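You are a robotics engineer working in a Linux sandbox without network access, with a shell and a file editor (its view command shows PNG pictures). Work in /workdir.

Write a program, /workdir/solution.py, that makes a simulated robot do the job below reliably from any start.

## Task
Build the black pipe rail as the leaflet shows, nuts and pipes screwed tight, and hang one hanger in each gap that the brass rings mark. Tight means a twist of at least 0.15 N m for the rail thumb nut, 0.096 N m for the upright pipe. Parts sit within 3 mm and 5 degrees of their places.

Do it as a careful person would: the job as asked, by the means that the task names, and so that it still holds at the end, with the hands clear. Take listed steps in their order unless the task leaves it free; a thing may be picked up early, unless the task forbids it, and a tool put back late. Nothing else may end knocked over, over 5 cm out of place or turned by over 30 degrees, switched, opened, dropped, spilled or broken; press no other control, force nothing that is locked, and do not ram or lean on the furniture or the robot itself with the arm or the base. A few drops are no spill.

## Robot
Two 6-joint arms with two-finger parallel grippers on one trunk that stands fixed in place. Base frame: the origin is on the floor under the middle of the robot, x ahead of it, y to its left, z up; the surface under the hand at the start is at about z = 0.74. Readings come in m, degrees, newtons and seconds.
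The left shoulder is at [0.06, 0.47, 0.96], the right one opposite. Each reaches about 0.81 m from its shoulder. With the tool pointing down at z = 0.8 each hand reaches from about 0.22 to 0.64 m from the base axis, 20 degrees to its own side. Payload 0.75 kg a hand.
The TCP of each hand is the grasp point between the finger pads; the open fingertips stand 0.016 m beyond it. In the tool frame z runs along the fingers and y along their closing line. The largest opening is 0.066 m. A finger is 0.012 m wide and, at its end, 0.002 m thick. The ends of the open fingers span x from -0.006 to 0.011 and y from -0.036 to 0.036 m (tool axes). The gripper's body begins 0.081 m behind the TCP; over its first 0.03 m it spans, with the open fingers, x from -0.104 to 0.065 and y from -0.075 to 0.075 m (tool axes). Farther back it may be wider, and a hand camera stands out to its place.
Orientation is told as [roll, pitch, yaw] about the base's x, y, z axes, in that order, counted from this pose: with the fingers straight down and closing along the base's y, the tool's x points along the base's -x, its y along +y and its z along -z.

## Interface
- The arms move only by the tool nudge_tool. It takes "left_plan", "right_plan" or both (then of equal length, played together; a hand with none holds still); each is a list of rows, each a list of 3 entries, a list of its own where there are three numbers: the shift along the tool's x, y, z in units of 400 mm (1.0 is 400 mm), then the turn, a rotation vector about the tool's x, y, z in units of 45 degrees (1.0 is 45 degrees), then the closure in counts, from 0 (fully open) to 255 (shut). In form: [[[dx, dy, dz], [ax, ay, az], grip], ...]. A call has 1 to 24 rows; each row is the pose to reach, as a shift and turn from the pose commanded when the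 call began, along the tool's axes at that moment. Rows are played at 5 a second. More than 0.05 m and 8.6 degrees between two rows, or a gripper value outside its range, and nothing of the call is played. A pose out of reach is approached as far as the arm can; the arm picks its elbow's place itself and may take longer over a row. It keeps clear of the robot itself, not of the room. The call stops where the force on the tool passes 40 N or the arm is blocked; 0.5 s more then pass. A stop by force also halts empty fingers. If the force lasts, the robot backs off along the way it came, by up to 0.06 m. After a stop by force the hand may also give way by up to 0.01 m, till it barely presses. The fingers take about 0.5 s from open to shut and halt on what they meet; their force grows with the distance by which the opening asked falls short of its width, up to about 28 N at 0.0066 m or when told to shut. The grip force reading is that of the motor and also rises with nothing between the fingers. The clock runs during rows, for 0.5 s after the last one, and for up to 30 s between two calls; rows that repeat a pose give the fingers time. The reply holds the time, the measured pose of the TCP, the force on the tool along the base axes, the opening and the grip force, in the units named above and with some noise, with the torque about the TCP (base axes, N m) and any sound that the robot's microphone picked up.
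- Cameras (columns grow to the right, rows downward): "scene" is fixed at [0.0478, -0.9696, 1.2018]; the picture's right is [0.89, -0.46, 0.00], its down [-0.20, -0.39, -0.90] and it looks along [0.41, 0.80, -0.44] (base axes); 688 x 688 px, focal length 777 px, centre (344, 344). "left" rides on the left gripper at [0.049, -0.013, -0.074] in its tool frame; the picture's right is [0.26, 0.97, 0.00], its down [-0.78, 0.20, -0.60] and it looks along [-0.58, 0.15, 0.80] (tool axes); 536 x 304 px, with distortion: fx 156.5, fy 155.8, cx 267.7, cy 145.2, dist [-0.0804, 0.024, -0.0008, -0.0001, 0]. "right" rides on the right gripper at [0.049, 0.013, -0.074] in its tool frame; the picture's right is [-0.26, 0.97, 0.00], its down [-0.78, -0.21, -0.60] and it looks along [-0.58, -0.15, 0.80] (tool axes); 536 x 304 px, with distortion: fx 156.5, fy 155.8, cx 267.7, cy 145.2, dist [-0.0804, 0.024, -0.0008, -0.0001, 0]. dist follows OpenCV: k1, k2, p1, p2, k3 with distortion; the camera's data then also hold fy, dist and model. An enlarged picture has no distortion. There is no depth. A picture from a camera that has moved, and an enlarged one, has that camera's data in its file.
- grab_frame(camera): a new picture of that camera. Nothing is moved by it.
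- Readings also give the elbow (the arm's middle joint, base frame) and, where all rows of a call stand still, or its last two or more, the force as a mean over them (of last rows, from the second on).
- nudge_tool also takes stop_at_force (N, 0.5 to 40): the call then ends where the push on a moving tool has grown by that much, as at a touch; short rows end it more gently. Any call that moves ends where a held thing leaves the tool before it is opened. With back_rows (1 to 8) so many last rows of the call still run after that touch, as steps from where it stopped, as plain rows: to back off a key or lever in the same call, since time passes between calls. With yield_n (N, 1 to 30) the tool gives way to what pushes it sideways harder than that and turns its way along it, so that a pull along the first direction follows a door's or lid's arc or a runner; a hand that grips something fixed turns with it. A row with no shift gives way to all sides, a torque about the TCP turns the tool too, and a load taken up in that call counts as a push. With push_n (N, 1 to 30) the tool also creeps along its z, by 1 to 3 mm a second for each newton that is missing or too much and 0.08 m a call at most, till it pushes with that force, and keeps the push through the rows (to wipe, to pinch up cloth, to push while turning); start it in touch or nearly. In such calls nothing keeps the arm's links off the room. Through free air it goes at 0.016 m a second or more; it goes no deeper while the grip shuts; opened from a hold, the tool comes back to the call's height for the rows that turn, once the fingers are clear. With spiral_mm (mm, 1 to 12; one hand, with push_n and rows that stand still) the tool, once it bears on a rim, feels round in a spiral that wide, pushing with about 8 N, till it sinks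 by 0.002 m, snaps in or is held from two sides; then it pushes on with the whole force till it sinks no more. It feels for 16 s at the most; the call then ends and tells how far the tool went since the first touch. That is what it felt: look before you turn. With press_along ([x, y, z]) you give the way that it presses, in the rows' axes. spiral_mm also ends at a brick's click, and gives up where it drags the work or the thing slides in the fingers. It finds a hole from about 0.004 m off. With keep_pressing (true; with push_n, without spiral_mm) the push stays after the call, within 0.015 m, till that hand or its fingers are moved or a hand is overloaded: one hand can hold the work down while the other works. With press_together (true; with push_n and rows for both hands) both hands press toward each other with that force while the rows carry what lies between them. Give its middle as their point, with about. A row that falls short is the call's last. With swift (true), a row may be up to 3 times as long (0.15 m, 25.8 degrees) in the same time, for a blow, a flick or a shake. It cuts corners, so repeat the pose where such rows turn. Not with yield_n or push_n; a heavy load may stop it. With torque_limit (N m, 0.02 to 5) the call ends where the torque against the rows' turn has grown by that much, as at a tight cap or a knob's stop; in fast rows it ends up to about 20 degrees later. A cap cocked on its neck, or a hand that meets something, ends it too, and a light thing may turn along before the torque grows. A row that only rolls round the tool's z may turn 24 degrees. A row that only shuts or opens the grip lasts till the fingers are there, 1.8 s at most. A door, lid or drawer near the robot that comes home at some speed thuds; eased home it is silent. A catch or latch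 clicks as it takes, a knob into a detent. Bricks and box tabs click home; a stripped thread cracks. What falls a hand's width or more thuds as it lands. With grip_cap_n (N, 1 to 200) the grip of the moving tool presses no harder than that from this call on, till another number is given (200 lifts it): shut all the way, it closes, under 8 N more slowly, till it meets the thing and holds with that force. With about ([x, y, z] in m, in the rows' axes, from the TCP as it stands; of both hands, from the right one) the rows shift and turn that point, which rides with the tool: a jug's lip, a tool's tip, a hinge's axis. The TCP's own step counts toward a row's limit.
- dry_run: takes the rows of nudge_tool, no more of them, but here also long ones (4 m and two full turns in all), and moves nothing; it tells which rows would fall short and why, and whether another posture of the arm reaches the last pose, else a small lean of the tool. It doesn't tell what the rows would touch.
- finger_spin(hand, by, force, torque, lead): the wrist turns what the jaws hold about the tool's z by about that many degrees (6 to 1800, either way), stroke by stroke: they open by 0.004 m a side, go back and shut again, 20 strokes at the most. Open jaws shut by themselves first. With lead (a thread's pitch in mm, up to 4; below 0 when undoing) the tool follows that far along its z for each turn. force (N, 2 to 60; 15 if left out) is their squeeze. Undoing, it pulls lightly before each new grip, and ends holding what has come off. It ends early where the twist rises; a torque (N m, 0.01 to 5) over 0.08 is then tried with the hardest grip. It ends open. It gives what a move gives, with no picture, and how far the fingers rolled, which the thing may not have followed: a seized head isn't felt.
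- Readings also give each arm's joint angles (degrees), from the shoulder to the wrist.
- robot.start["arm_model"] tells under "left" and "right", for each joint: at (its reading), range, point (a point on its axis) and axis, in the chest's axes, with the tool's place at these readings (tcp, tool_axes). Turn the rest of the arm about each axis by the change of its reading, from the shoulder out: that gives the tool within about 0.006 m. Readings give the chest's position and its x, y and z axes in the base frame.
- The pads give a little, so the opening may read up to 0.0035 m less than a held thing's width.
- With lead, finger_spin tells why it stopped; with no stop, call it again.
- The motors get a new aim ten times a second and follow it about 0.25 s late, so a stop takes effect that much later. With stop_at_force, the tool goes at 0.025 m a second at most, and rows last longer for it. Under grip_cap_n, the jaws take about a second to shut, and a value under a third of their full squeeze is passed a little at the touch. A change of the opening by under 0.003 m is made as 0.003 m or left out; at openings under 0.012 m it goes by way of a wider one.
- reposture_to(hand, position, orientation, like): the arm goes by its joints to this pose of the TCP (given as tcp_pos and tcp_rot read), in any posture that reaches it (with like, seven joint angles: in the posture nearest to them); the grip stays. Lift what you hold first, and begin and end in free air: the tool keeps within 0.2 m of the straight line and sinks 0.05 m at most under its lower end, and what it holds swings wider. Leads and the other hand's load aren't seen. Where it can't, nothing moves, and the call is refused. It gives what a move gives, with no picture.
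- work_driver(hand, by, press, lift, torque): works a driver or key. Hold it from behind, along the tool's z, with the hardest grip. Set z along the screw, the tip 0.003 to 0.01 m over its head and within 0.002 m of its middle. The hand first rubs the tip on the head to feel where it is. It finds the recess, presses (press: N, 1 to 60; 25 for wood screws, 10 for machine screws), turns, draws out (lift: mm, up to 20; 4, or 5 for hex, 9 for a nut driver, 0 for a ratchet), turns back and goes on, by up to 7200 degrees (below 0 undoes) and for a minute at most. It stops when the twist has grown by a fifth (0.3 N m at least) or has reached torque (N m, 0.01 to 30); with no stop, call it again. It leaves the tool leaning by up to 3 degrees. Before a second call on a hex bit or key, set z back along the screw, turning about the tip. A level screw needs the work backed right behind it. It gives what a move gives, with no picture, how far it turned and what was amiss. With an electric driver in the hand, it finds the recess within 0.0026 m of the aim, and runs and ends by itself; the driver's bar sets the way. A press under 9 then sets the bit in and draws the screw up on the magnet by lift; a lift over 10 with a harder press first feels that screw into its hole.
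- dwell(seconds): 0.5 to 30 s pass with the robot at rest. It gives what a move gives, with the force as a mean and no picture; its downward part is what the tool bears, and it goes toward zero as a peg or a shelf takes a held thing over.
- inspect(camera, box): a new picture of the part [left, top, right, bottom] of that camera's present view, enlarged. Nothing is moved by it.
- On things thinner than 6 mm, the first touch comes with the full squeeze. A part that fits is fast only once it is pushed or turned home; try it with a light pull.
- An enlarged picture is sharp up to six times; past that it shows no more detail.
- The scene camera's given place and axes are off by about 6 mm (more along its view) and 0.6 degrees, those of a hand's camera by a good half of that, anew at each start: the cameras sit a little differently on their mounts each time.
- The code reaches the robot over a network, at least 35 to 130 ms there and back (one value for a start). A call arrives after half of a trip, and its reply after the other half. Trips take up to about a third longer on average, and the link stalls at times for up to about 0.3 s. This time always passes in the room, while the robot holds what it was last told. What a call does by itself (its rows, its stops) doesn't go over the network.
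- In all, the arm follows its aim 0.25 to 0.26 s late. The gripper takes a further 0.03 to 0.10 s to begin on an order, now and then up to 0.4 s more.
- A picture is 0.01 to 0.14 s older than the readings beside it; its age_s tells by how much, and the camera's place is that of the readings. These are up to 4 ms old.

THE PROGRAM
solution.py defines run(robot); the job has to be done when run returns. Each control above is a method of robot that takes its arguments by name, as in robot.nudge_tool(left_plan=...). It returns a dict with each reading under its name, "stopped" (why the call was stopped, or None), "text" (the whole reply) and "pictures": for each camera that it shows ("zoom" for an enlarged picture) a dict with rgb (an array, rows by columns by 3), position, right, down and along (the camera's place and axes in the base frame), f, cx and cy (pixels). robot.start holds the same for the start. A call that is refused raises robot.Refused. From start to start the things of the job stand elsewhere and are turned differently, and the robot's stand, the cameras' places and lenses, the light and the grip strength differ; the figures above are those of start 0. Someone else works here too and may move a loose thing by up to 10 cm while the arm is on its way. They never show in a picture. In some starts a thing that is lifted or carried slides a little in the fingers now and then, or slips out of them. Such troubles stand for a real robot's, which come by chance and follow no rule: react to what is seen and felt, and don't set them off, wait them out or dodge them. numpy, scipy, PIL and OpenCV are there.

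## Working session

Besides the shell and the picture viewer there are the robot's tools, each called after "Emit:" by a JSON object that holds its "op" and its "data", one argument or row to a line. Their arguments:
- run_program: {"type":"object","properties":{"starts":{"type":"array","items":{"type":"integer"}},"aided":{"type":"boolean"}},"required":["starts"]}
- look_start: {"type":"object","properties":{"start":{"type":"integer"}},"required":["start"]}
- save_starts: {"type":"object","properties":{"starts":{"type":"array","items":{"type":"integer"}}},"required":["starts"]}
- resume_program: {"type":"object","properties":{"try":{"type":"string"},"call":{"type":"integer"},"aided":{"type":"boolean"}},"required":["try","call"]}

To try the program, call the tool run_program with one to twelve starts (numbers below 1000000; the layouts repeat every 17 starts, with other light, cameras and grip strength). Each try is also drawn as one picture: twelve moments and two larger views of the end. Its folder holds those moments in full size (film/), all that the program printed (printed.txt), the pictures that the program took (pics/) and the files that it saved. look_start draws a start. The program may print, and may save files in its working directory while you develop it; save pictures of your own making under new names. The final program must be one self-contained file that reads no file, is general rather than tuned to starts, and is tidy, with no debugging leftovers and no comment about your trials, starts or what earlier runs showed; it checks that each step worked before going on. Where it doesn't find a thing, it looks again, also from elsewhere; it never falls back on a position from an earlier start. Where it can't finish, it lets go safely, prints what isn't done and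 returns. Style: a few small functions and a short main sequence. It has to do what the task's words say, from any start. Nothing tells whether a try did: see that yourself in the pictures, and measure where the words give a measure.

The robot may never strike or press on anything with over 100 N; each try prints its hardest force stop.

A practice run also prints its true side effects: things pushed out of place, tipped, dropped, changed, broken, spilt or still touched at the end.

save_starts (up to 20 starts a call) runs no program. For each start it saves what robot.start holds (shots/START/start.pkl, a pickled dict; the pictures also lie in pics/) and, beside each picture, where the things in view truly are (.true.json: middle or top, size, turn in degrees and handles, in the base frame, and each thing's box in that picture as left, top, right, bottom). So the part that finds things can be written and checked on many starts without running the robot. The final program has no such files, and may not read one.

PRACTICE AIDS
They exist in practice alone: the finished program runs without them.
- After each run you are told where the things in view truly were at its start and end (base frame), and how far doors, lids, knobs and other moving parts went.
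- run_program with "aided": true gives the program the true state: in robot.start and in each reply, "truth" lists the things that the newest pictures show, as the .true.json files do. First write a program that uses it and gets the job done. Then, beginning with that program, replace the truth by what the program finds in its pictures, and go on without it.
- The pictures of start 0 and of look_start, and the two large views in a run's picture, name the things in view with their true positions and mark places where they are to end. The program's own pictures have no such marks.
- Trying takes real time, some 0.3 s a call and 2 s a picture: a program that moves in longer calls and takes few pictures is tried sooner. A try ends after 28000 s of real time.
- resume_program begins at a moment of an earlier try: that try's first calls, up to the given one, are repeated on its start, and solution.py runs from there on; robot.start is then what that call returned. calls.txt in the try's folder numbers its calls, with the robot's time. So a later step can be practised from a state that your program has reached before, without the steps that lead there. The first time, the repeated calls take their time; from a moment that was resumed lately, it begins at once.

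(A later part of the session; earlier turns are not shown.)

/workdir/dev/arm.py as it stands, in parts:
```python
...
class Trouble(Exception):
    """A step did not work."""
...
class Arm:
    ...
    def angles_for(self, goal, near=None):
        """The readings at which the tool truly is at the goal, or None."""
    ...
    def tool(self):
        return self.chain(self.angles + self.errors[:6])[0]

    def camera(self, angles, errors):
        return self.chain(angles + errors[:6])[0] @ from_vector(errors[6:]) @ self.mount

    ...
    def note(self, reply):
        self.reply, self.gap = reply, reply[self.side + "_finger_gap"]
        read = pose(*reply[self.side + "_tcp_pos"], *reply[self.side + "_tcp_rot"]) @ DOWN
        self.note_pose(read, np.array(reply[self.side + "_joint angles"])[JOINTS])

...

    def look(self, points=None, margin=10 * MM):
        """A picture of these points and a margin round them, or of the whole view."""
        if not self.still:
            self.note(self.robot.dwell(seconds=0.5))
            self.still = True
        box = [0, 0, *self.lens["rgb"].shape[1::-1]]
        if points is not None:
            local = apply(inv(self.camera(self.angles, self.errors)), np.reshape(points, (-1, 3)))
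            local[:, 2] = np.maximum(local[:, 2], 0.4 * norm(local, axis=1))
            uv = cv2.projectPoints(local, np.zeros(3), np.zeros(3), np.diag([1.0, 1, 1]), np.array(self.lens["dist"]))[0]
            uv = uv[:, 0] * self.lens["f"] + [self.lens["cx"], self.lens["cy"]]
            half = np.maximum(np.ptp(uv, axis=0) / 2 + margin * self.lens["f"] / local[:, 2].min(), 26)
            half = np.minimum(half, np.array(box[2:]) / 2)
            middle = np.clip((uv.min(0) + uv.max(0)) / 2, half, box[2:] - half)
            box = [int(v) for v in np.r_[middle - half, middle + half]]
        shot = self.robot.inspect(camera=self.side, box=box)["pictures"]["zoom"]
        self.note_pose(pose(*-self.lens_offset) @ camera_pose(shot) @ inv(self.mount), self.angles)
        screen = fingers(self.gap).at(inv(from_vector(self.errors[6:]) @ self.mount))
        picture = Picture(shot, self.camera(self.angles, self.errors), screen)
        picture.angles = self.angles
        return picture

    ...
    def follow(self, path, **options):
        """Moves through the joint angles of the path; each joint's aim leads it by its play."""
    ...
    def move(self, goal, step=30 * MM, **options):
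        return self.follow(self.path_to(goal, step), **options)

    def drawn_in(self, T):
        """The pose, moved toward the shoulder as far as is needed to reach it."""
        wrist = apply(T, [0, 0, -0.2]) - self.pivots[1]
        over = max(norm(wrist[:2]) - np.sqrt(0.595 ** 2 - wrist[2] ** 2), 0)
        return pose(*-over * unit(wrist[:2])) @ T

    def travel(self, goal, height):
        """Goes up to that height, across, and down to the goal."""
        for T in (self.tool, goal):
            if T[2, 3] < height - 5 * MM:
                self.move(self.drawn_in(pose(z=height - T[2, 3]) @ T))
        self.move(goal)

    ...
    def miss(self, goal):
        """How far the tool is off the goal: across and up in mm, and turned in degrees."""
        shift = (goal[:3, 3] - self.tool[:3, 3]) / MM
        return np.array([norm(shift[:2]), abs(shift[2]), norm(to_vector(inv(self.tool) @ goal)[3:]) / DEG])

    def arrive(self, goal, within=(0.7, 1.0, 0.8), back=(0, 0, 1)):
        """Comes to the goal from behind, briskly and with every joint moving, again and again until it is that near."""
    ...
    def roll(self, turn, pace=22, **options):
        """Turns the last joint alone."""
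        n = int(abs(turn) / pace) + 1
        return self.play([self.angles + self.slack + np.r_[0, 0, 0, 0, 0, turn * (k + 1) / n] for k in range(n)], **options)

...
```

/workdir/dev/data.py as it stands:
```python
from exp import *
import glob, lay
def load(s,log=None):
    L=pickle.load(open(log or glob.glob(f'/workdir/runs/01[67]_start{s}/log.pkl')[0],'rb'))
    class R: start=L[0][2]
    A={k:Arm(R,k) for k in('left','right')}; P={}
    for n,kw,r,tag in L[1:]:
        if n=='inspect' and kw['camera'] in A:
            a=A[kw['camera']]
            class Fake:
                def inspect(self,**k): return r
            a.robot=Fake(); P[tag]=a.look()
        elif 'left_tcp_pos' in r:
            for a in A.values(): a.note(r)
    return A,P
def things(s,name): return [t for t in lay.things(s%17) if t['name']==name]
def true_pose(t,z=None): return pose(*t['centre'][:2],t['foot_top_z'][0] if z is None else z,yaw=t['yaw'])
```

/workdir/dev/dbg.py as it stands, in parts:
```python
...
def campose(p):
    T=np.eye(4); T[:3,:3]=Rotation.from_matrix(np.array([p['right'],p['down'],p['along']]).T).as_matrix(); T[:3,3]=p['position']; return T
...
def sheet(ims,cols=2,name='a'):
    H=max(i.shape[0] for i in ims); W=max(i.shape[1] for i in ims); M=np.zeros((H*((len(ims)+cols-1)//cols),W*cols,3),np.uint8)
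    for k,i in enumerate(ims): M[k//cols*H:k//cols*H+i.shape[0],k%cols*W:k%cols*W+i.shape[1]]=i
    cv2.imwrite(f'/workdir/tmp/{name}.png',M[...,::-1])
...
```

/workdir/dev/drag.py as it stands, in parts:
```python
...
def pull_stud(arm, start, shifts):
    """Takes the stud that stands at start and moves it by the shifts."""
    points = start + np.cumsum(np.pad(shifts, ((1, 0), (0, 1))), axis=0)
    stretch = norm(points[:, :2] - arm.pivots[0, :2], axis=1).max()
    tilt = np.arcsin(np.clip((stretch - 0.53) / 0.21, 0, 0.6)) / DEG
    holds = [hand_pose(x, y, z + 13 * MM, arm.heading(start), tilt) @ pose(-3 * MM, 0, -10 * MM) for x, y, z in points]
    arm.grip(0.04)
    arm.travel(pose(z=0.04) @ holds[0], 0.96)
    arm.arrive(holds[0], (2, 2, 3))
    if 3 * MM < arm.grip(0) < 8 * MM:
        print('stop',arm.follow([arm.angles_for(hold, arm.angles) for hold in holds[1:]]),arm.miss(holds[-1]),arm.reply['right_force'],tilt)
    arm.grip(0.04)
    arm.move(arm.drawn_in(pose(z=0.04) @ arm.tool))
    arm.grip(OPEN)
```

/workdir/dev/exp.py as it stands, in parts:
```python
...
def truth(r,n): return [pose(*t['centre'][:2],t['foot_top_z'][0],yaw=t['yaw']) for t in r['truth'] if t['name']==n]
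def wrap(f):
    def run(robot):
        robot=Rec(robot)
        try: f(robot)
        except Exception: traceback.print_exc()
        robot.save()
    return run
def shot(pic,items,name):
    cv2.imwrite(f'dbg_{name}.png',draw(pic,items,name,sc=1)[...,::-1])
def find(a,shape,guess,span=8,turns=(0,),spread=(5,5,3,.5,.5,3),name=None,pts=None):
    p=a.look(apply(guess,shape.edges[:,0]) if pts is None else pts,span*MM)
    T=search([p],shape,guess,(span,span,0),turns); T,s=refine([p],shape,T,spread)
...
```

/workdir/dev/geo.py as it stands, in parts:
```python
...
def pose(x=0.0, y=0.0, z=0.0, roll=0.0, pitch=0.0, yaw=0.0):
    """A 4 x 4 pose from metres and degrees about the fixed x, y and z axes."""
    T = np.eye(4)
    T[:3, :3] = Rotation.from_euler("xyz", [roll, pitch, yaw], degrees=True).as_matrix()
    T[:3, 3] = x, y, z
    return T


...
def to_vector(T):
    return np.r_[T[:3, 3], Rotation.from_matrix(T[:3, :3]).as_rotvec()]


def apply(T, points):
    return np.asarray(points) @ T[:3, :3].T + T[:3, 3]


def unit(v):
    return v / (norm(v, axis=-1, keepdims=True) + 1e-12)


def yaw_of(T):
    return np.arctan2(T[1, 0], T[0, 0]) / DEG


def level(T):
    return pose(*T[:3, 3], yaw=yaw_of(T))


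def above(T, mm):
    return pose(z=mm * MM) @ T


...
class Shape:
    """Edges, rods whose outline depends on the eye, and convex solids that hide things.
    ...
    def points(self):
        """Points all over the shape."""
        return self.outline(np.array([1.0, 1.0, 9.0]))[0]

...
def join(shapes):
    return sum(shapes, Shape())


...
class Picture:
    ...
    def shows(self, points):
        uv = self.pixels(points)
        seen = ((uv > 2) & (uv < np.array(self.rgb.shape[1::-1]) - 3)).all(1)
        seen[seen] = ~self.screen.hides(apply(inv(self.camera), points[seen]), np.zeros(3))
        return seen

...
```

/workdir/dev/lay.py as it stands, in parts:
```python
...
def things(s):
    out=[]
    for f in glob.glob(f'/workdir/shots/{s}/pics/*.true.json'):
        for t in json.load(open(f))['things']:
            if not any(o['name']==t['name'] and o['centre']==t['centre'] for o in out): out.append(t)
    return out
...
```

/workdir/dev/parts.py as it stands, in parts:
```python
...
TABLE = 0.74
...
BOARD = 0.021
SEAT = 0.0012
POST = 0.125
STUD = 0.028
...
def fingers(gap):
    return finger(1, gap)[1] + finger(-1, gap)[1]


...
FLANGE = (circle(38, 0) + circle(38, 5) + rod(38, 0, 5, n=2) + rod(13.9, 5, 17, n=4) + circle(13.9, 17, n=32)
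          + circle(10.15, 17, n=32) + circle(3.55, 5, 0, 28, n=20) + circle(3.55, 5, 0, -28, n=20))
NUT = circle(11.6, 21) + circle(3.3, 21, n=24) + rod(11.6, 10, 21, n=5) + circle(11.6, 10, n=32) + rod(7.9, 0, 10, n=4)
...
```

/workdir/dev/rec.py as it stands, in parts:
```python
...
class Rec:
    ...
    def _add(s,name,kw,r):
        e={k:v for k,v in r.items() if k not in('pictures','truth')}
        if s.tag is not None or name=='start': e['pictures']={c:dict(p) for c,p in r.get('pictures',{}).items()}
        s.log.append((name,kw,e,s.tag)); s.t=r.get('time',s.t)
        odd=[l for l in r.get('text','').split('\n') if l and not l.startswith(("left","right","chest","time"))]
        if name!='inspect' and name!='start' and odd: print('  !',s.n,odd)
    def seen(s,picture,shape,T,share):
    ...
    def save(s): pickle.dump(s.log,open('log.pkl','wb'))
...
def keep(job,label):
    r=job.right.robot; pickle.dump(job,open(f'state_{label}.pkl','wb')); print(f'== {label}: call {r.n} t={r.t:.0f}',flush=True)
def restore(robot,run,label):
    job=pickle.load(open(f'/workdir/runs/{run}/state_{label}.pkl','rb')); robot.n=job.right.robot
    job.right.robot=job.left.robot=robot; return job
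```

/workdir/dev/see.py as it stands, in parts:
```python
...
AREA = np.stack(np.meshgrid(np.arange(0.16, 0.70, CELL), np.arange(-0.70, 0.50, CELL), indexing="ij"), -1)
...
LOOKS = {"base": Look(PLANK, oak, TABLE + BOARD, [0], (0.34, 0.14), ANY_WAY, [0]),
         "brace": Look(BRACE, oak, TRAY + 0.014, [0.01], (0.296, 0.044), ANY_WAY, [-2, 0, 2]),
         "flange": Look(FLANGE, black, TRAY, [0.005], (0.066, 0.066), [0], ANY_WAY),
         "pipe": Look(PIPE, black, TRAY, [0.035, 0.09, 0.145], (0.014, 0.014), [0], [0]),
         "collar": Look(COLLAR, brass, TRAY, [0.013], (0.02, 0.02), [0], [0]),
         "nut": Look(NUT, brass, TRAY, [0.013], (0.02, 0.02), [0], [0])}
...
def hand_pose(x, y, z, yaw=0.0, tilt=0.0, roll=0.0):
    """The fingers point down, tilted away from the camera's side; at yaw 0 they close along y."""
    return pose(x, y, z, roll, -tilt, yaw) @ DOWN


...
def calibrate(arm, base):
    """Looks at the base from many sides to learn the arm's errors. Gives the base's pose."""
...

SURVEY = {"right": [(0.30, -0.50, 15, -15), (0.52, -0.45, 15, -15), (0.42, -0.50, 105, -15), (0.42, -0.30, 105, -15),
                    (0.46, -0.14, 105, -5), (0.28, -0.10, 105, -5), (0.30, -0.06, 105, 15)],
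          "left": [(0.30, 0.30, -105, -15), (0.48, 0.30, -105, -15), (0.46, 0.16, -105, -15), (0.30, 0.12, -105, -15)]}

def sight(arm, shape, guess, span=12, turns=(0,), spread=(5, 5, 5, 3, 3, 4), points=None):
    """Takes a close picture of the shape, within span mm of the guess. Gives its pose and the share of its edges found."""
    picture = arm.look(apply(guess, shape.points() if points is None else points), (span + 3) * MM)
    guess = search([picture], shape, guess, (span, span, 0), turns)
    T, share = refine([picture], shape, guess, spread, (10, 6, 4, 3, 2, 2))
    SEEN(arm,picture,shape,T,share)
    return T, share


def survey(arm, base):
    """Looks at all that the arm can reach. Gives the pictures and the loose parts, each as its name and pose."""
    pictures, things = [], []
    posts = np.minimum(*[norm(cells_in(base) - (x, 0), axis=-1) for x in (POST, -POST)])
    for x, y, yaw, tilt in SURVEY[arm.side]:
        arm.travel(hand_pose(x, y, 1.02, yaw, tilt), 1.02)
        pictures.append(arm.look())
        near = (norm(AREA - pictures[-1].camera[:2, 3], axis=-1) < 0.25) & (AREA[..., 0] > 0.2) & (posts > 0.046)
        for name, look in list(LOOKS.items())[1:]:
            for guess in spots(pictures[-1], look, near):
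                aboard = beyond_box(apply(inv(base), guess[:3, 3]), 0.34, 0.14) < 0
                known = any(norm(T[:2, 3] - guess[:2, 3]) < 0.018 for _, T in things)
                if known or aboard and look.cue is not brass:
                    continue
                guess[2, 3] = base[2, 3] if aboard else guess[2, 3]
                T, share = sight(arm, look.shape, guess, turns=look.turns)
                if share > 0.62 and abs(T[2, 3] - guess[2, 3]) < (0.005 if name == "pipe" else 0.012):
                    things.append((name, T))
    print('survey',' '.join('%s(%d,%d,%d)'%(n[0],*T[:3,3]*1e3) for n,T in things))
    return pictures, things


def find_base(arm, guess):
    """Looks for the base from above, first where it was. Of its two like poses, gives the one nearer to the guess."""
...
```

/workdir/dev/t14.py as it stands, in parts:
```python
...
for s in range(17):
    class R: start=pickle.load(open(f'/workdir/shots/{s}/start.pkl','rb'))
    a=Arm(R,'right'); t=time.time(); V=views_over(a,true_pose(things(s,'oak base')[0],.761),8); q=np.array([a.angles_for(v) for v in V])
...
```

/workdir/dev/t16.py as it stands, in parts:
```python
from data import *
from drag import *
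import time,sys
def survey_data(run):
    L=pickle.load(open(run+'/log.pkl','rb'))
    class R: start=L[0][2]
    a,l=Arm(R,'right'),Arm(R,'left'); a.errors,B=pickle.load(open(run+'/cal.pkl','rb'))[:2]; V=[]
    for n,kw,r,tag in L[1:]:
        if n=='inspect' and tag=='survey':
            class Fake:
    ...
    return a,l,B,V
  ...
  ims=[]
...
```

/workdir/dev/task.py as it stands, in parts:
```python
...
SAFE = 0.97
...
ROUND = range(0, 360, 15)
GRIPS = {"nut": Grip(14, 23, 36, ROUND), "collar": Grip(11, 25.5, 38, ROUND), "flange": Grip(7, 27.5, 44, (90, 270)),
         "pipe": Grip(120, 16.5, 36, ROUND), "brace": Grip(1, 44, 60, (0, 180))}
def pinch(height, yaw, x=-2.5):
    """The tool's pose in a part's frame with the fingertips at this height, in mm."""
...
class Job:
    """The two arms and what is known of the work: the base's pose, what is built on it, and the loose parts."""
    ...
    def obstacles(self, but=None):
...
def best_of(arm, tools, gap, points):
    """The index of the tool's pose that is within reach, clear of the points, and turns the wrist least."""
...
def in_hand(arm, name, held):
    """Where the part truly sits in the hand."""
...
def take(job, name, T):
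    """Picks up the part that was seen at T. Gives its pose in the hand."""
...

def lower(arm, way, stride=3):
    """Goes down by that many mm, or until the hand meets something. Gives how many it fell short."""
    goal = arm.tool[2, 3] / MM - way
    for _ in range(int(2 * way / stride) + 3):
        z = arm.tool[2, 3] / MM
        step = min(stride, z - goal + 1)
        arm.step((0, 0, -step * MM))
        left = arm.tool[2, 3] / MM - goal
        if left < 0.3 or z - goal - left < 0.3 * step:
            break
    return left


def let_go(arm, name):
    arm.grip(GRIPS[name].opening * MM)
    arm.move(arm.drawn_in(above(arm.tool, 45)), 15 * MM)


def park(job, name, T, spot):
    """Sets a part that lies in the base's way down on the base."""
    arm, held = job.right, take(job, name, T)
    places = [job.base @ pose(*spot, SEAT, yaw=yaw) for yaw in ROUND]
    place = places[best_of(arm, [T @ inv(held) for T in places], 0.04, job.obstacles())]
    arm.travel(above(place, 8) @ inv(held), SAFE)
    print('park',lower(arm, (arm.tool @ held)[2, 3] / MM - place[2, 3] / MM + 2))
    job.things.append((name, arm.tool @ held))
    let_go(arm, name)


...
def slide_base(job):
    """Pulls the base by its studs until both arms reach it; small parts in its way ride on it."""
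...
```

View /workdir/runs/021_start121/film.png

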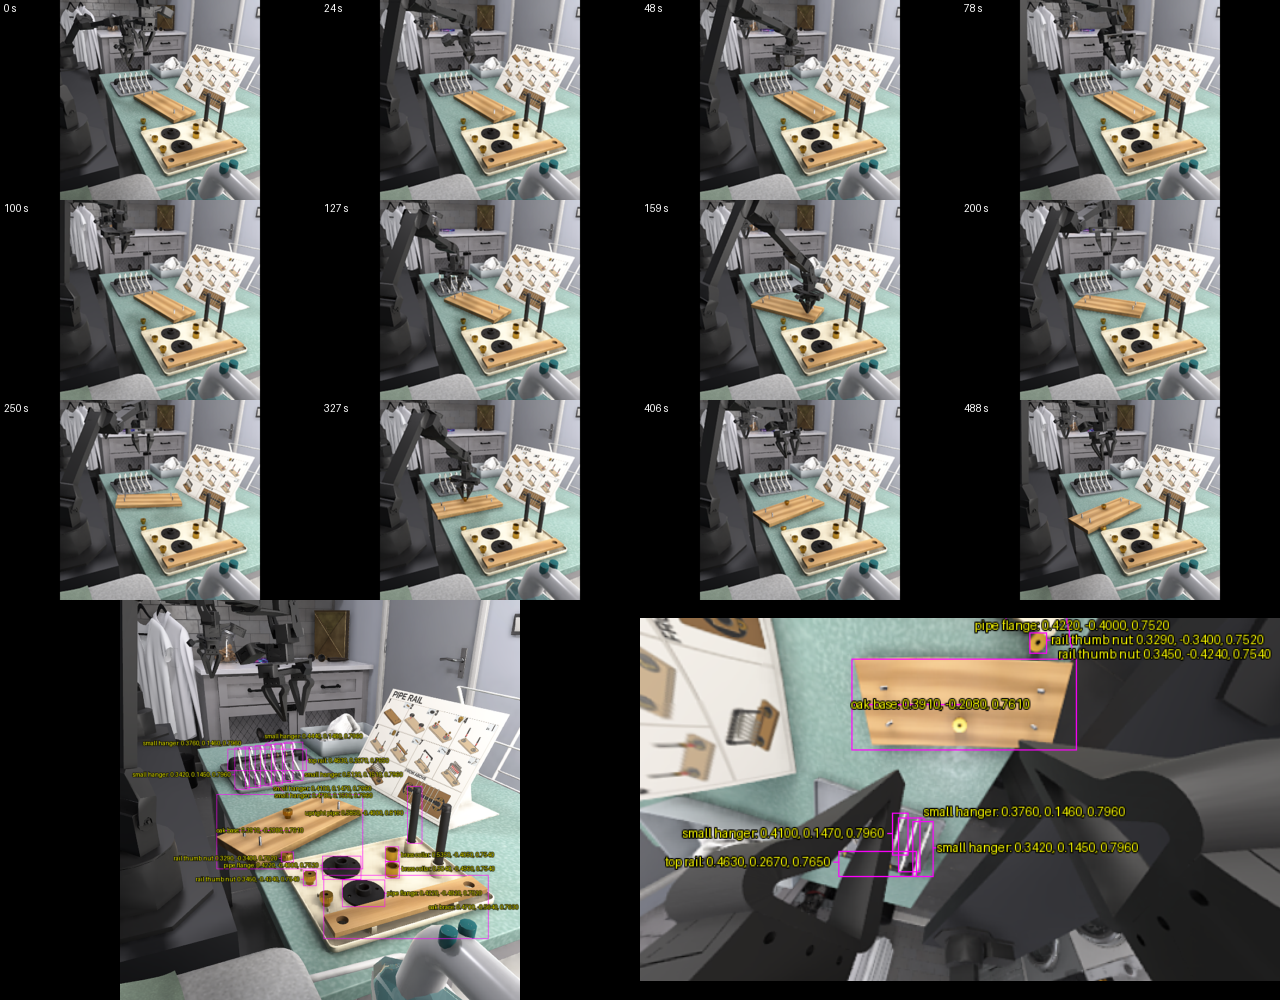

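```bash
cd /workdir/dev; cat > t22.py <<'E'
from t16 import *
a,l,B,V=survey_data('../runs/019_start119'); p=V[0]; print(p.rgb.shape,p.f)
P=np.dstack([AREA,np.full(AREA.shape[:2],.755)])[::5,::5]; x,y=P[...,0],P[...,1]
need=((x>.21)&(x<.6)&(y>-.66)&(y<-.14)&(norm(P[...,:2]-(.06,-.47),axis=-1)<.58))*3+((x>.2)&(x<.62)&(y>=-.14)&(y<.06))*2
C=[]
for X in np.arange(.24,.56,.04):
  for Y in np.arange(-.6,0,.04):
    for yaw in (15,60,105,150,-30):
      for tilt in(-15,0):
        T=hand_pose(X,Y,1.02,yaw,tilt); q=a.angles_for(T)
        if q is None or q[2]<25 or q[2]>140: continue
        p.camera=T@a.mount; C.append(((round(X,2),round(Y,2),yaw,tilt),p.shows(P.reshape(-1,3)).reshape(x.shape)&(norm(P[...,:2]-p.camera[:2,3],axis=-1)<.25),p.camera[:2,3].copy()))
got=np.zeros(x.shape); S=[]
for k in range(9):
    c=max((c for c in C if all(norm(c[2]-s[2])>.09 for s in S)),key=lambda c:(c[1]*np.maximum(need-got,0)**1.5*(1+(x<.35)*(y<-.14))).sum()); S.append(c); got+=c[1]
    print(tuple(map(float,c[0])),[(int(((got<n)&(need>=n)).sum())) for n in(1,2,3)])
E
python t22.py
```

```text
(306, 536, 3) 147.7
(0.36, -0.4, 15.0, -15.0) [1455, 2843, 2003]
(0.36, -0.28, 15.0, -15.0) [1001, 1901, 2003]
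(0.36, -0.52, 105.0, -15.0) [696, 1504, 1517]
(0.4, -0.12, 105.0, -15.0) [169, 1117, 1245]
(0.48, -0.52, 105.0, -15.0) [139, 788, 784]
(0.36, -0.08, 15.0, -15.0) [49, 275, 573]
(0.44, -0.48, -30.0, -15.0) [43, 254, 203]
(0.52, -0.24, -30.0, -15.0) [22, 140, 118]
(0.24, -0.52, 105.0, -15.0) [22, 122, 63]
```

```bash
cd /workdir/dev; cat > showlog.py <<'E'
import pickle,sys,glob,numpy as np
run=glob.glob('/workdir/runs/'+sys.argv[1]+'*')[0]; a,b=int(sys.argv[2]),int(sys.argv[3]); side=sys.argv[4] if len(sys.argv)>4 else 'right'
L=pickle.load(open(run+'/log.pkl','rb')); off=int(open(run+'/off').read()) if glob.glob(run+'/off') else 0
for k,(n,kw,r,tag) in enumerate(L):
    if a<=k+off<=b and side+'_tcp_pos' in r:
        p=kw.get(side+'_plan'); e='%d rows '%len(p)+' '.join('%.1f'%(400*v) for v in p[-1][0]) if p else n
        print(k+off,e,'|',*(np.array(r[side+'_tcp_pos'])*1e3).round(1),'F',*r[side+'_force'],'M',*r[side+'_moment'],'g',r[side+'_finger_gap'],(r['stopped'] or '')[:50])
E
cat ../runs/021_start123/fits.txt | tail -3; python showlog.py 021_start123 118 140
```

```text
101 32 [332.5  88.1 744.4] 0.16
106 104 [ 290.5 -243.3  739.1] 0.86
114 104 [ 290.5 -246.2  778.5] 0.87
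118 1 rows 0.1 -0.0 3.0 | 510.6 -96.6 802.5 F 4.1 3.6 1.0 M -0.01 0.09 0.06 g 0.0228 
119 1 rows 0.1 -0.0 3.0 | 511.0 -96.3 802.3 F -1.5 -0.8 1.9 M -0.02 0.1 0.09 g 0.0228 
120 2 rows 0.0 0.0 0.0 | 511.1 -96.4 800.8 F 4.5 3.6 1.5 M -0.04 0.14 -0.07 g 0.0368 
121 4 rows -6.6 0.7 -60.3 | 509.6 -98.1 840.9 F 0.0 0.4 -4.8 M 0.01 -0.08 -0.07 g 0.0368 
122 2 rows 0.0 0.0 -0.0 | 509.6 -97.9 841.7 F -0.1 -0.2 -4.2 M 0.12 -0.05 -0.02 g 0.0407 
123 5 rows 12.3 -0.1 -122.6 | 496.8 -109.5 963.1 F 1.9 0.7 -4.3 M 0.1 -0.01 0.06 g 0.0407 
124 5 rows 114.1 -48.7 -2.2 | 434.3 -213.0 969.0 F 8.4 6.9 1.0 M 0.01 0.1 -0.07 g 0.0407 
125 5 rows 11.3 -1.8 151.4 | 433.5 -214.8 827.9 F 1.2 1.6 3.6 M 0.01 0.06 -0.07 g 0.0407 
126 1 rows -5.8 13.0 13.8 | 429.1 -207.5 810.3 F -6.3 -5.1 1.9 M -0.09 0.08 -0.09 g 0.0407 
127 5 rows 5.9 -12.6 28.4 | 434.8 -212.8 785.5 F 2.1 1.0 2.9 M -0.02 0.09 0.03 g 0.0407 
128 2 rows 0.0 0.0 0.0 | 434.8 -213.2 784.2 F 0.7 1.0 4.8 M -0.05 0.14 0.13 g 0.0052 
129 6 rows 67.4 67.3 -8.2 | 342.4 -201.6 780.5 F 8.2 4.4 -8.0 M 0.04 0.08 0.1 g 0.0055 
130 2 rows -0.0 0.0 0.0 | 341.1 -199.2 782.3 F 5.4 4.7 -5.0 M -0.08 0.06 0.16 g 0.0414 
131 2 rows -4.9 1.1 -44.2 | 341.3 -199.8 823.5 F 0.2 -1.3 -5.0 M -0.02 -0.07 0.07 g 0.0414 
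132 2 rows 0.0 0.0 -0.0 | 340.8 -199.3 825.0 F -0.3 -1.6 -5.0 M 0.04 -0.12 -0.05 g 0.0659 
133 7 rows -4.2 1.3 -201.6 | 339.1 -201.6 1023.8 F 0.0 0.7 -4.4 M -0.01 -0.05 -0.12 g 0.0659 
134 7 rows -118.8 44.3 9.4 | 414.7 -99.6 1029.9 F -10.7 -10.8 -5.9 M 0.0 -0.09 0.11 g 0.0659 
135 dwell | 414.8 -99.0 1029.7 F -11.7 -12.4 -5.3 M 0.03 -0.12 0.06 g 0.0659 
138 2 rows 0.0 0.0 0.0 | 415.2 -97.9 1030.4 F -11.5 -12.7 -5.9 M 0.11 -0.07 0.09 g 0.041 
139 9 rows 44.9 -117.8 65.5 | 342.9 -196.6 959.9 F 6.2 8.3 1.4 M -0.03 0.11 -0.09 g 0.041 
140 5 rows 9.3 -3.9 144.4 | 343.3 -201.2 823.4 F 0.5 1.8 2.8 M -0.05 0.0 -0.07 g 0.041 
```

```bash
cd /workdir/dev; python - <<'E'
s=open('exp.py').read()
a=s.index('def wrap'); b=s.index('def shot')
s=s[:a]+'''def wrap(f):
    def run(robot):
        import contextlib
        robot=Rec(robot)
        with open('out.txt','w',buffering=1) as o, contextlib.redirect_stdout(o):
            try: f(robot)
            except Exception: traceback.print_exc(file=o,limit=-4)
        robot.save(); print(open('out.txt').read().strip().split('\\n')[-1][:200])
    return run
'''+s[b:]
open('exp.py','w').write(s)
s=open('rec.py').read()
s=s.replace('("left","right","chest","time")','("left","right","chest","time","stops so")').replace("print('  !',s.n,odd)","print('  !',s.n,' '.join(odd).replace('; the commanded pose is now the measured one','')[:140])")
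s=s.replace("robot.n=job.right.robot\n","robot.n=job.right.robot; open('off','w').write(str(robot.n))\n")
open('rec.py','w').write(s)
s=open('see.py').read()
a=s.index('SURVEY = '); b=s.index('def sight(arm')
s=s[:a]+'''SURVEY = [(0.36, -0.08, 15), (0.36, -0.28, 15), (0.52, -0.24, -30), (0.44, -0.48, -30), (0.36, -0.40, 15),
          (0.24, -0.52, 105), (0.36, -0.52, 105), (0.48, -0.52, 105), (0.40, -0.12, 105)]


'''+s[b:]
s=s.replace('''    for x, y, yaw, tilt in SURVEY[arm.side]:
        arm.travel(hand_pose(x, y, 1.02, yaw, tilt), 1.02)''','''    for x, y, yaw in SURVEY:
        arm.travel(hand_pose(x, y, 1.02, yaw, -15), 1.02)''')
s=s.replace("(AREA[..., 0] > 0.2) & (posts > 0.046)","(AREA[..., 0] > 0.2) & (AREA[..., 1] < 0) & (posts > 0.046)")
s=s.replace("'%s(%d,%d,%d)'%(n[0],*T[:3,3]*1e3) for n,T in things","'%s(%d,%d)'%(n[0],*T[:2,3]*1e3) for n,T in sorted(things,key=lambda t:t[0])")
open('see.py','w').write(s)
s=open('drag.py').read()
s=s.replace('''    holds = [hand_pose(x, y, z + 13 * MM,''','''    points[1:, 2] += 5 * MM * unit(shifts) @ unit(start[:2] - arm.pivots[0, :2])
    holds = [hand_pose(x, y, z + 13 * MM,''')
s=s.replace('''"""Takes the stud that stands at start and moves it by the shifts."""''','''"""Takes the stud that stands at start and moves it by the shifts; the soft arm sinks as it pushes, so it aims higher then."""''')
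s=s.replace("print('stop',arm.follow([arm.angles_for(hold, arm.angles) for hold in holds[1:]]),arm.miss(holds[-1]),arm.reply['right_force'],tilt)","arm.follow([arm.angles_for(hold, arm.angles) for hold in holds[1:]]); print('  pulled',((arm.tool-holds[-1])[:3,3]*1e3).round(),arm.reply['right_force'],round(tilt))")
open('drag.py','w').write(s)
s=open('arm.py').read()
s=s.replace('''self.reply, self.gap = reply, reply[self.side + "_finger_gap"]''','''self.reply, self.gap, self.force = reply, reply[self.side + "_finger_gap"], np.array(reply[self.side + "_force"])''')
open('arm.py','w').write(s)
s=open('task.py').read()
a=s.index('def lower('); b=s.index('def let_go')
s=s[:a]+'''def lower(arm, way, stride=3, push=7):
    """Goes down by that many mm, or until the hand pushes on something. Gives how many mm it fell short."""
    goal, free, asked = arm.tool[2, 3] / MM - way, arm.force[2], 0
    left = way
    while left > 0.3 and arm.force[2] - free < push and asked - (way - left) < push:
        step = min(stride, left + 1)
        arm.step((0, 0, -step * MM))
        asked, left = asked + step, arm.tool[2, 3] / MM - goal
    print('  lower %.1f left %.1f'%(way,left),arm.force)
    return left


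'''+s[b:]
s=s.replace("print('park',lower(arm, (arm.tool @ held)[2, 3] / MM - place[2, 3] / MM + 2))","lower(arm, (arm.tool @ held)[2, 3] / MM - place[2, 3] / MM + 2)")
s+='''

# ---------------------------------------------------------------- building with the right hand

def fetch(job, name):
    """Finds a loose part of that name and picks it up. Gives its pose in the hand."""
    for _ in range(5):
        loose = [T for thing, T in job.things if thing == name]
        if not loose:
            job.things = survey(job.right, job.base)[1]
            continue
        try:
            return take(job, name, max(loose, key=lambda T: T[1, 3]))
        except Trouble as trouble:
            print('  trouble',trouble)
            let_go(job.right, name)
            job.things = []
    raise Trouble(f"no {name} could be picked up")


def sight_post(job, end):
    """Learns the base's pose anew from the end at which the right hand is."""
    corners = [(end * x, y, z) for x in (0.08, 0.17) for y in (-0.07, 0.07) for z in (0, 0.025)]
    T, share = sight(job.right, job.built, job.base, spread=(5, 5, 1.5, 0.2, 0.2, 1), points=corners)
    print('  post',(to_vector(inv(job.base)@T)*np.repeat([1e3,1/DEG],3)).round(1),'%.2f'%share)
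    if share < 0.5:
        raise Trouble("the base is not where it was")
    job.base = level(T)


def put(job, name, held, end, place, yaws, entry):
    """Lowers the held part to its place, a pose in the base's frame, from that many mm above it. Gives the mm left to go."""
    arm = job.right
    places = [place @ pose(yaw=yaw) for yaw in yaws]
    place = places[best_of(arm, [job.base @ T @ inv(held) for T in places], GRIPS[name].opening * MM, job.obstacles())]
    arm.travel(above(job.base @ place, entry + 35) @ inv(held), SAFE)
    held = in_hand(arm, name, held)
    sight_post(job, end)
    arm.arrive(above(job.base @ place, entry) @ inv(held))
    print('  at',(to_vector(inv(job.base@place)@arm.tool@held)*np.repeat([1e3,1/DEG],3)).round(1))
    left = lower(arm, entry + 2) - 2
    print('  at',(to_vector(inv(job.base@place)@arm.tool@held)*np.repeat([1e3,1/DEG],3)).round(1))
    return arm.tool @ held, left


def fit_flange(job, end):
    place = pose(end * POST, 0, SEAT)
    put(job, "flange", fetch(job, "flange"), end, place, (0, 180), 24)
    let_go(job.right, "flange")
    T, share = sight(job.right, FLANGE, job.base @ place, 4)
    print('flange',(to_vector(inv(job.base@place)@T)*np.repeat([1e3,1/DEG],3)).round(1),'%.2f'%share)
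    job.built += FLANGE.at(place)


def screw(job, name, T, seat, limit):
    """Turns the part at T in, stroke by stroke, until it is tight."""
    arm, grip, shape = job.right, GRIPS[name], LOOKS[name].shape
    for stroke in range(20):
        arm.grip(grip.opening * MM)
        arm.move(above(arm.tool, 20))
        arm.roll(-165 - arm.angles[5])
        T, share = sight(arm, shape, T, 3, spread=(1, 1, 2, 1, 1, 0.1))
        arm.arrive(pose(*T[:3, 3], yaw=yaw_of(arm.tool @ DOWN)) @ pinch(grip.height + 1, 0, 0))
        arm.grip(0)
        arm.step((0, 0, -1 * MM))
        stopped = arm.roll(330, torque_limit=limit)
        print('  stroke',stroke,(to_vector(inv(job.base@seat)@T)*np.repeat([1e3,1/DEG],3)).round(1)[:5],'%.2f'%share,'J6 %.0f'%arm.angles[5],arm.force,arm.reply['right_moment'],arm.gap)
        if stopped:
            break
    let_go(arm, name)


def fit_nut(job, end, side, limit=0.22):
    place = pose(end * POST, side * STUD, SEAT + 5 * MM)
    T, left = put(job, "nut", fetch(job, "nut"), end, place, ROUND, 18)
    screw(job, "nut", T, place, limit)
    job.built += NUT.at(place)
'''
open('task.py','w').write(s)
E
cat > ../solution.py <<'E'
import sys; sys.path.insert(0,'/workdir/dev')
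from exp import wrap
from rec import keep, restore
from task import *
@wrap
def run(robot):
    job=Job(robot); a=job.right
    job.left.move(hand_pose(.3,.3,1.05))
    job.base=calibrate(a,find_base(a,pose(.42,-.15,TABLE+BOARD,yaw=90)))
    keep(job,'cal')
    slide_base(job)
    job.base=job.base@pose(yaw=180*(job.base[0,0]<0))
    print(job.base[:2,3].round(3),round(yaw_of(job.base)))
    keep(job,'slid')
    for end in (1,-1): fit_flange(job,end)
    keep(job,'flanges')
    fit_nut(job,1,1)
    keep(job,'nut1')
E
python -c "import task"
```

```text
(no output)
```

Emit:
{"op": "run_program", "data": {
  "starts": [119,123]
}}

```text
start 119: the program ran to its end; ended at 340 s after 266 calls; force stops 0; side effects: rail flange0 is still touched; rail flange0 does not stay where it was left; picture: runs/022_start119/film.png
truly, at the start (base frame, m): oak base middle [0.408, -0.157, 0.761], turned -91.0 degrees; pipe flange middle [0.372, -0.4, 0.752], turned -90.0 degrees; brass collar middle [0.436, -0.395, 0.754], turned 93.0 degrees; pipe flange middle [0.372, -0.492, 0.752], turned -90.0 degrees; brass collar middle [0.47, -0.459, 0.754], turned -47.0 degrees; oak brace middle [0.42, -0.564, 0.763], turned 0.0 degrees; top rail middle [0.38, 0.282, 0.763], turned 164.0 degrees; small hanger middle [0.298, 0.15, 0.796], turned -4.0 degrees; small hanger middle [0.332, 0.148, 0.796], turned -4.0 degrees; small hanger middle [0.366, 0.146, 0.796], turned -4.0 degrees; small hanger middle [0.4, 0.143, 0.796], turned -4.0 degrees; small hanger middle [0.434, 0.141, 0.796], turned -4.0 degrees; small hanger middle [0.468, 0.138, 0.796], turned -4.0 degrees; rail thumb nut middle [0.295, -0.381, 0.754], turned -90.0 degrees; rail thumb nut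 middle [0.275, -0.273, 0.75], turned 144.0 degrees; upright pipe middle [0.535, -0.4, 0.819], turned -90.0 degrees
truly, at the end (base frame, m): oak base middle [0.387, -0.2, 0.761], turned -154.0 degrees; pipe flange middle [0.504, -0.145, 0.833], turned 26.0 degrees; brass collar middle [0.436, -0.395, 0.754], turned 93.0 degrees; pipe flange middle [0.372, -0.492, 0.752], turned -90.0 degrees; brass collar middle [0.47, -0.459, 0.754], turned -47.0 degrees; oak brace middle [0.42, -0.564, 0.763], turned 0.0 degrees; top rail middle [0.38, 0.282, 0.763], turned 164.0 degrees; small hanger middle [0.298, 0.15, 0.796], turned -4.0 degrees; small hanger middle [0.332, 0.148, 0.796], turned -4.0 degrees; small hanger middle [0.366, 0.146, 0.796], turned -4.0 degrees; small hanger middle [0.4, 0.143, 0.796], turned -4.0 degrees; small hanger middle [0.434, 0.141, 0.796], turned -4.0 degrees; small hanger middle [0.468, 0.138, 0.796], turned -4.0 degrees; rail thumb nut middle [0.295, -0.381, 0.754], turned -90.0 degrees; rail thumb nut middle [0.409, -0.223, 0.772], turned 80.0 degrees; upright pipe middle [0.535, -0.4, 0.819], turned -90.0 degrees
arm.Trouble: the base is not where it was

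start 123: the program ran to its end; ended at 322 s after 268 calls; force stops 0; side effects: rail flange0 is still touched; rail flange0 does not stay where it was left; picture: runs/022_start123/film.png
truly, at the start (base frame, m): oak base middle [0.476, -0.099, 0.761], turned -98.0 degrees; pipe flange middle [0.372, -0.35, 0.752], turned -90.0 degrees; brass collar middle [0.489, -0.36, 0.754], turned 63.0 degrees; pipe flange middle [0.372, -0.442, 0.752], turned -90.0 degrees; brass collar middle [0.437, -0.38, 0.754], turned -10.0 degrees; oak brace middle [0.42, -0.514, 0.763], turned 0.0 degrees; top rail middle [0.43, 0.327, 0.765], turned -2.0 degrees; small hanger middle [0.301, 0.214, 0.796], turned -2.0 degrees; small hanger middle [0.335, 0.213, 0.796], turned -2.0 degrees; small hanger middle [0.369, 0.212, 0.796], turned -2.0 degrees; small hanger middle [0.403, 0.21, 0.796], turned -2.0 degrees; small hanger middle [0.437, 0.209, 0.796], turned -2.0 degrees; small hanger middle [0.471, 0.208, 0.796], turned -2.0 degrees; rail thumb nut middle [0.295, -0.331, 0.754], turned -90.0 degrees; rail thumb nut middle [0.295, -0.374, 0.754], turned -90.0 degrees; upright pipe middle [0.535, -0.35, 0.819], turned -90.0 degrees
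truly, at the end (base frame, m): oak base middle [0.386, -0.189, 0.761], turned -163.0 degrees; pipe flange middle [0.509, -0.15, 0.835], turned 17.0 degrees; brass collar middle [0.489, -0.36, 0.754], turned 63.0 degrees; pipe flange middle [0.372, -0.442, 0.752], turned -90.0 degrees; brass collar middle [0.437, -0.38, 0.754], turned -10.0 degrees; oak brace middle [0.42, -0.514, 0.763], turned 0.0 degrees; top rail middle [0.43, 0.327, 0.765], turned -2.0 degrees; small hanger middle [0.301, 0.214, 0.796], turned -2.0 degrees; small hanger middle [0.335, 0.213, 0.796], turned -2.0 degrees; small hanger middle [0.369, 0.212, 0.796], turned -2.0 degrees; small hanger middle [0.403, 0.21, 0.796], turned -2.0 degrees; small hanger middle [0.437, 0.209, 0.796], turned -2.0 degrees; small hanger middle [0.471, 0.208, 0.796], turned -2.0 degrees; rail thumb nut middle [0.295, -0.331, 0.754], turned -90.0 degrees; rail thumb nut middle [0.295, -0.374, 0.754], turned -90.0 degrees; upright pipe middle [0.535, -0.35, 0.819], turned -90.0 degrees
arm.Trouble: the base is not where it was
```

```bash
cd /workdir; cat > dev/fs.py <<'E'
"""sheet of fit pictures: fs.py RUN n n n"""
import sys,glob,cv2,numpy as np,os
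from dbg import sheet
ims=[]; run=None; W=int(os.environ.get('W',450))
for a in sys.argv[1:]:
    if '_' in a: run=glob.glob('/workdir/runs/'+a+'*')[0]; F=sorted(glob.glob(run+'/fits/*.jpg'),key=lambda f:int(os.path.basename(f)[:-4])); continue
    f=F[int(a)] if a[0]=='-' else glob.glob(run+'/pics/*%03d*.png'%int(a[1:]))[0] if a[0]=='p' else f'{run}/fits/{a}.jpg'
    im=cv2.imread(f)[...,::-1]; s=W/max(im.shape); ims.append(cv2.resize(im,None,fx=s,fy=s,interpolation=cv2.INTER_AREA))
if os.path.exists('/workdir/tmp/a.png'): os.remove('/workdir/tmp/a.png')
sheet(ims,min(len(ims),int(os.environ.get('C',3))))
E
cut -c1-160 runs/022_start119/out.txt | head -30; grep -E "post|inhand|pulled" runs/022_start123/out.txt; cd dev; W=600 python fs.py 022_start119 -1 022_start123 -1
```

```text
cal 14 [0.17 0.33 0.52] [-0.4   0.15 -0.06  0.01  0.48 -1.34  0.16 -2.93  2.51 -0.21  0.08  0.09]
== cal: call 45 t=46
survey b(417,-566) c(435,-397) c(468,-461) f(370,-401) f(370,-493) n(274,-274) n(268,-327) n(293,-512) n(293,-382) p(534,-493) p(534,-403)
plan 3333333000000000222222 from [ 0.41 -0.16] 89 next [ 0.46 -0.16] 70
  pulled [-6.  0. -7.] [-9.8, -7.8, -0.6] 21
plan 1111111122222222 from [ 0.46 -0.16] 71 next [ 0.41 -0.14] 53
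take nut [ 274.7 -274.1  739.3] 0.92 miss [0.81 0.27 0.26] clear 0.012
  inhand nut [-0.2 -0.   0.   0.2  0.6  0. ] 0.89 0.023
  lower 13.0 left 0.8 [-7.4 -5.5 10.2]
  pulled [ 2.  0. -0.] [7.9, 7.0, -8.9] 0
plan 222222200000 from [ 0.41 -0.14] 53 next [ 0.44 -0.19] 34
  pulled [-11.  16.  -4.] [7.3, 10.2, -3.8] 22
plan 112222 from [ 0.43 -0.18] 38 next [ 0.42 -0.17] 32
  pulled [-2. -4. -2.] [-4.2, -5.5, -2.3] 0
plan 2222 from [ 0.42 -0.17] 32 next [ 0.38 -0.2 ] 24
take nut [ 268.5 -327.9  739.7] 0.88 miss [0.36 0.6  0.35] clear 0.012
  inhand nut [ 0.5 -0.1 -0.3 -0.3 -0.  -0. ] 0.87 0.023
  lower 12.0 left 1.0 [-0.5 -1.8 12.3]
  ! 223 stopped in row 4 (right hand): the held thing left the tool
  pulled [-0.  5. -0.] [2.3, 0.7, 0.5] 16
plan 22 from [ 0.41 -0.19] 27 next [ 0.38 -0.21] 24
  pulled [ 1.  4. -0.] [11.1, 8.5, -2.9] 9
[ 0.39 -0.2 ] 26
== slid: call 247 t=310
take flange [ 370.7 -402.   744. ] 0.80 miss [0.66 1.18 0.13] clear 0.027
  inhand flange [-0.6  0.3 -0.5  0.1 -0.1  0.2] 0.71 0.0272
  inhand flange [ 0.  -0.   0.1 -0.   0.1 -0.1] 0.81 0.0272
  post [ 0.   0.1  0.1 -0.   0.  -0. ] 0.32
Traceback (most recent call last):
  File "solution.py", line 15, in run
  inhand nut [ 0.2 -0.5 -0.4 -0.  -0.  -0. ] 0.89 0.0228
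  File "/workdir/dev/task.py", line 166, in sight_post
```

View /workdir/tmp/a.png

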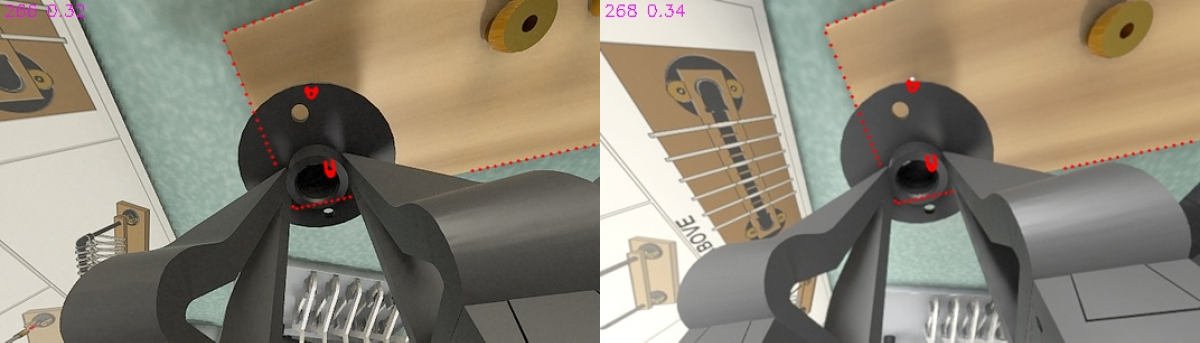

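```bash
cd /workdir/dev; python - <<'E'
import lay,collections
print(collections.Counter(t['name'] for s in range(17) for t in lay.things(s)))
for s in range(17):
    for t in lay.things(s):
        if 'leaf' in t['name'] or 'instr' in t['name'] or 'sheet' in t['name'] or 'card' in t['name']: print(s,t['centre'],t.get('size'),t['yaw'])
E
sed -n 1,29p lay.py | head -12
```

```text
Counter({'small hanger': 102, 'pipe flange': 34, 'brass collar': 34, 'rail thumb nut': 34, 'oak base': 17, 'oak brace': 17, 'top rail': 17, 'upright pipe': 17})
import json,glob,numpy as np,pickle
def things(s):
    out=[]
    for f in glob.glob(f'/workdir/shots/{s}/pics/*.true.json'):
        for t in json.load(open(f))['things']:
            if not any(o['name']==t['name'] and o['centre']==t['centre'] for o in out): out.append(t)
    return out
if __name__=='__main__':
  import cv2
  W=360; ims=[]
  for s in range(17):
    T=things(s); im=np.full((420,240,3),255,np.uint8)
```

```bash
cd /workdir/dev; cat > t23.py <<'E'
from dbg import *
from scipy.optimize import least_squares
z=pickle.load(open('/workdir/shots/0/start.pkl','rb'))['pictures']['scene']; C=campose(z)
def ray(u,v): return C[:3,:3]@np.array([(u-z['cx'])/z['f'],(v-z['cy'])/z['f'],1])
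def at(u,v,h): r=ray(u,v); return C[:3,3]+r*(h-C[2,3])/r[2]
a,b=at(377,262,.742),at(545,375,.742); print(a,b)
for p,(u,v) in((a,(443,108)),(b,(668,152))):
    r=ray(u,v); t=((p-C[:3,3])@(a-b))/(r@(a-b)); print(C[:3,3]+t*r)
ims=[]
for s in range(17):
    z=pickle.load(open(f'/workdir/shots/{s}/start.pkl','rb'))['pictures']['scene']; C=campose(z)
    X,Y=np.meshgrid(np.arange(.85,.15,-.003),np.arange(.45,-.45,-.003),indexing='ij'); L=apply(inv(C),np.dstack([X,Y,0*X+.74]))
    im=cv2.remap(z['rgb'],(L[...,:2]/L[...,2:]*z['f']+(z['cx'],z['cy'])).astype(np.float32),None,1)
    for x in(.6,.7): im[int((.85-x)/.003),::3]=(255,0,0)
    im[::3,150]=(0,0,255); cv2.putText(im,str(s),(3,14),0,.5,(255,0,255)); ims.append(im)
sheet(ims[:15],5)
E
rm -f ../tmp/a.png; python t23.py
```

```text
[0.68 0.13 0.74] [ 0.67 -0.32  0.74]
[0.8  0.13 0.99]
[ 0.81 -0.33  1.01]
```

View /workdir/tmp/a.png

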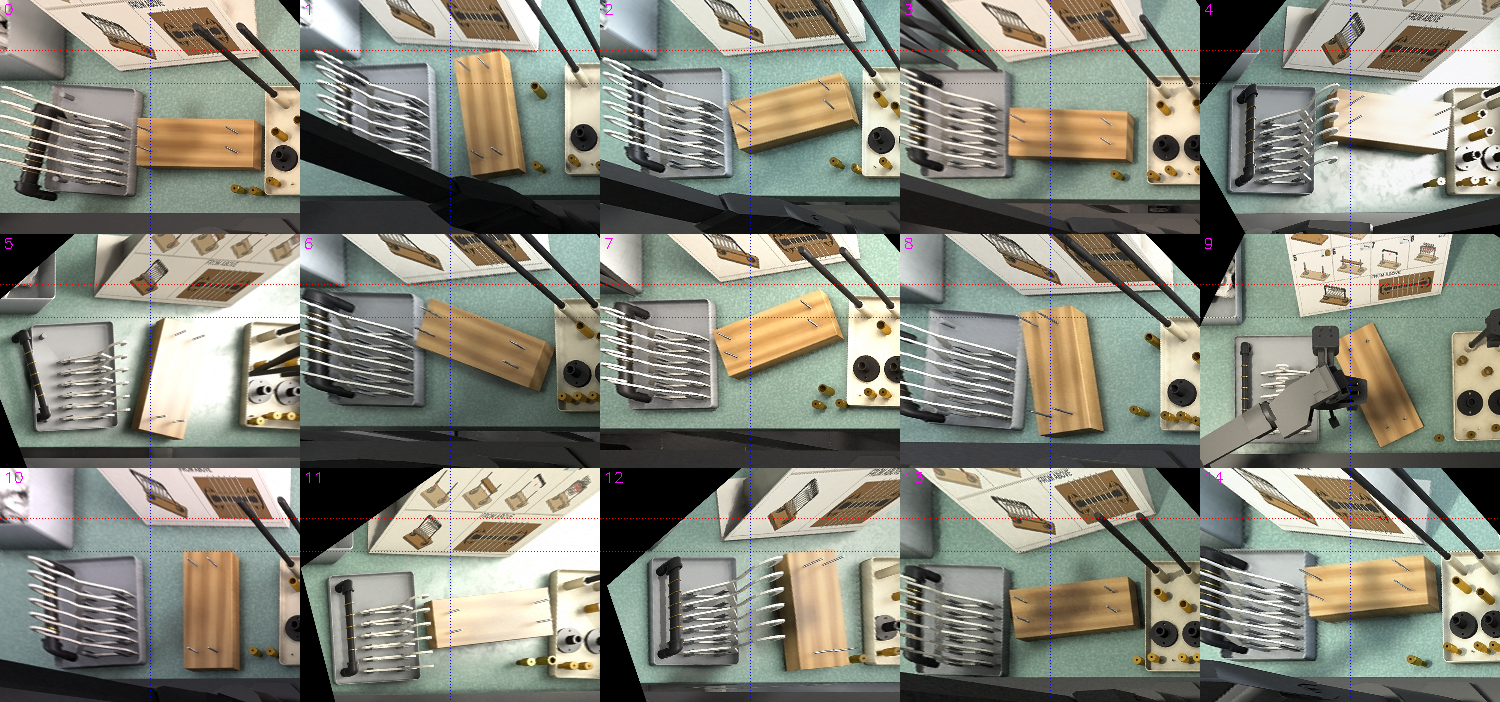

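```bash
cd /workdir/dev; python - <<'E'
s=open('arm.py').read()
s=s.replace("def look(self, points=None, margin=10 * MM):","def look(self, points=None, margin=10 * MM, load=Shape()):")
s=s.replace('''or of the whole view."""''','''or of the whole view; load is what the hand holds."""''')
s=s.replace("screen = fingers(self.gap).at(","screen = (fingers(self.gap) + load).at(")
open('arm.py','w').write(s)
s=open('see.py').read()
s=s.replace("points=None):\n    \"\"\"Takes a close","points=None, load=Shape()):\n    \"\"\"Takes a close").replace("(span + 3) * MM)","(span + 3) * MM, load)")
open('see.py','w').write(s)
s=open('task.py').read()
s=s.replace("def sight_post(job, end):","def sight_post(job, end, load=Shape()):").replace("points=corners)","points=corners, load=load)")
s=s.replace('''    arm.travel(above(job.base @ place, entry + 35) @ inv(held), SAFE)
    held = in_hand(arm, name, held)
    sight_post(job, end)''','''    arm.travel(arm.drawn_in(above(job.base @ place, entry + 30) @ inv(held) @ pose(-0.04)), SAFE)
    held = in_hand(arm, name, held)
    sight_post(job, end, LOOKS[name].shape.at(held))''')
open('task.py','w').write(s)
E
cat > ../solution.py <<'E'
import sys; sys.path.insert(0,'/workdir/dev')
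from exp import wrap
from rec import keep, restore
from task import *
@wrap
def run(robot):
    job=restore(robot,'022_start119','slid')
    for end in (1,-1): fit_flange(job,end)
    keep(job,'flanges')
    fit_nut(job,1,1)
    keep(job,'nut1')
E
tail -3 ../runs/022_start119/calls.txt | cut -c1-150; sed -n 246,248p ../runs/022_start119/calls.txt | cut -c1-100
```

```text
264 339.5 s dwell
265 339.5 s inspect
266 339.6 s inspect
246 309.7 s inspect
247 310.4 s inspect
248 313.7 s nudge_tool
```

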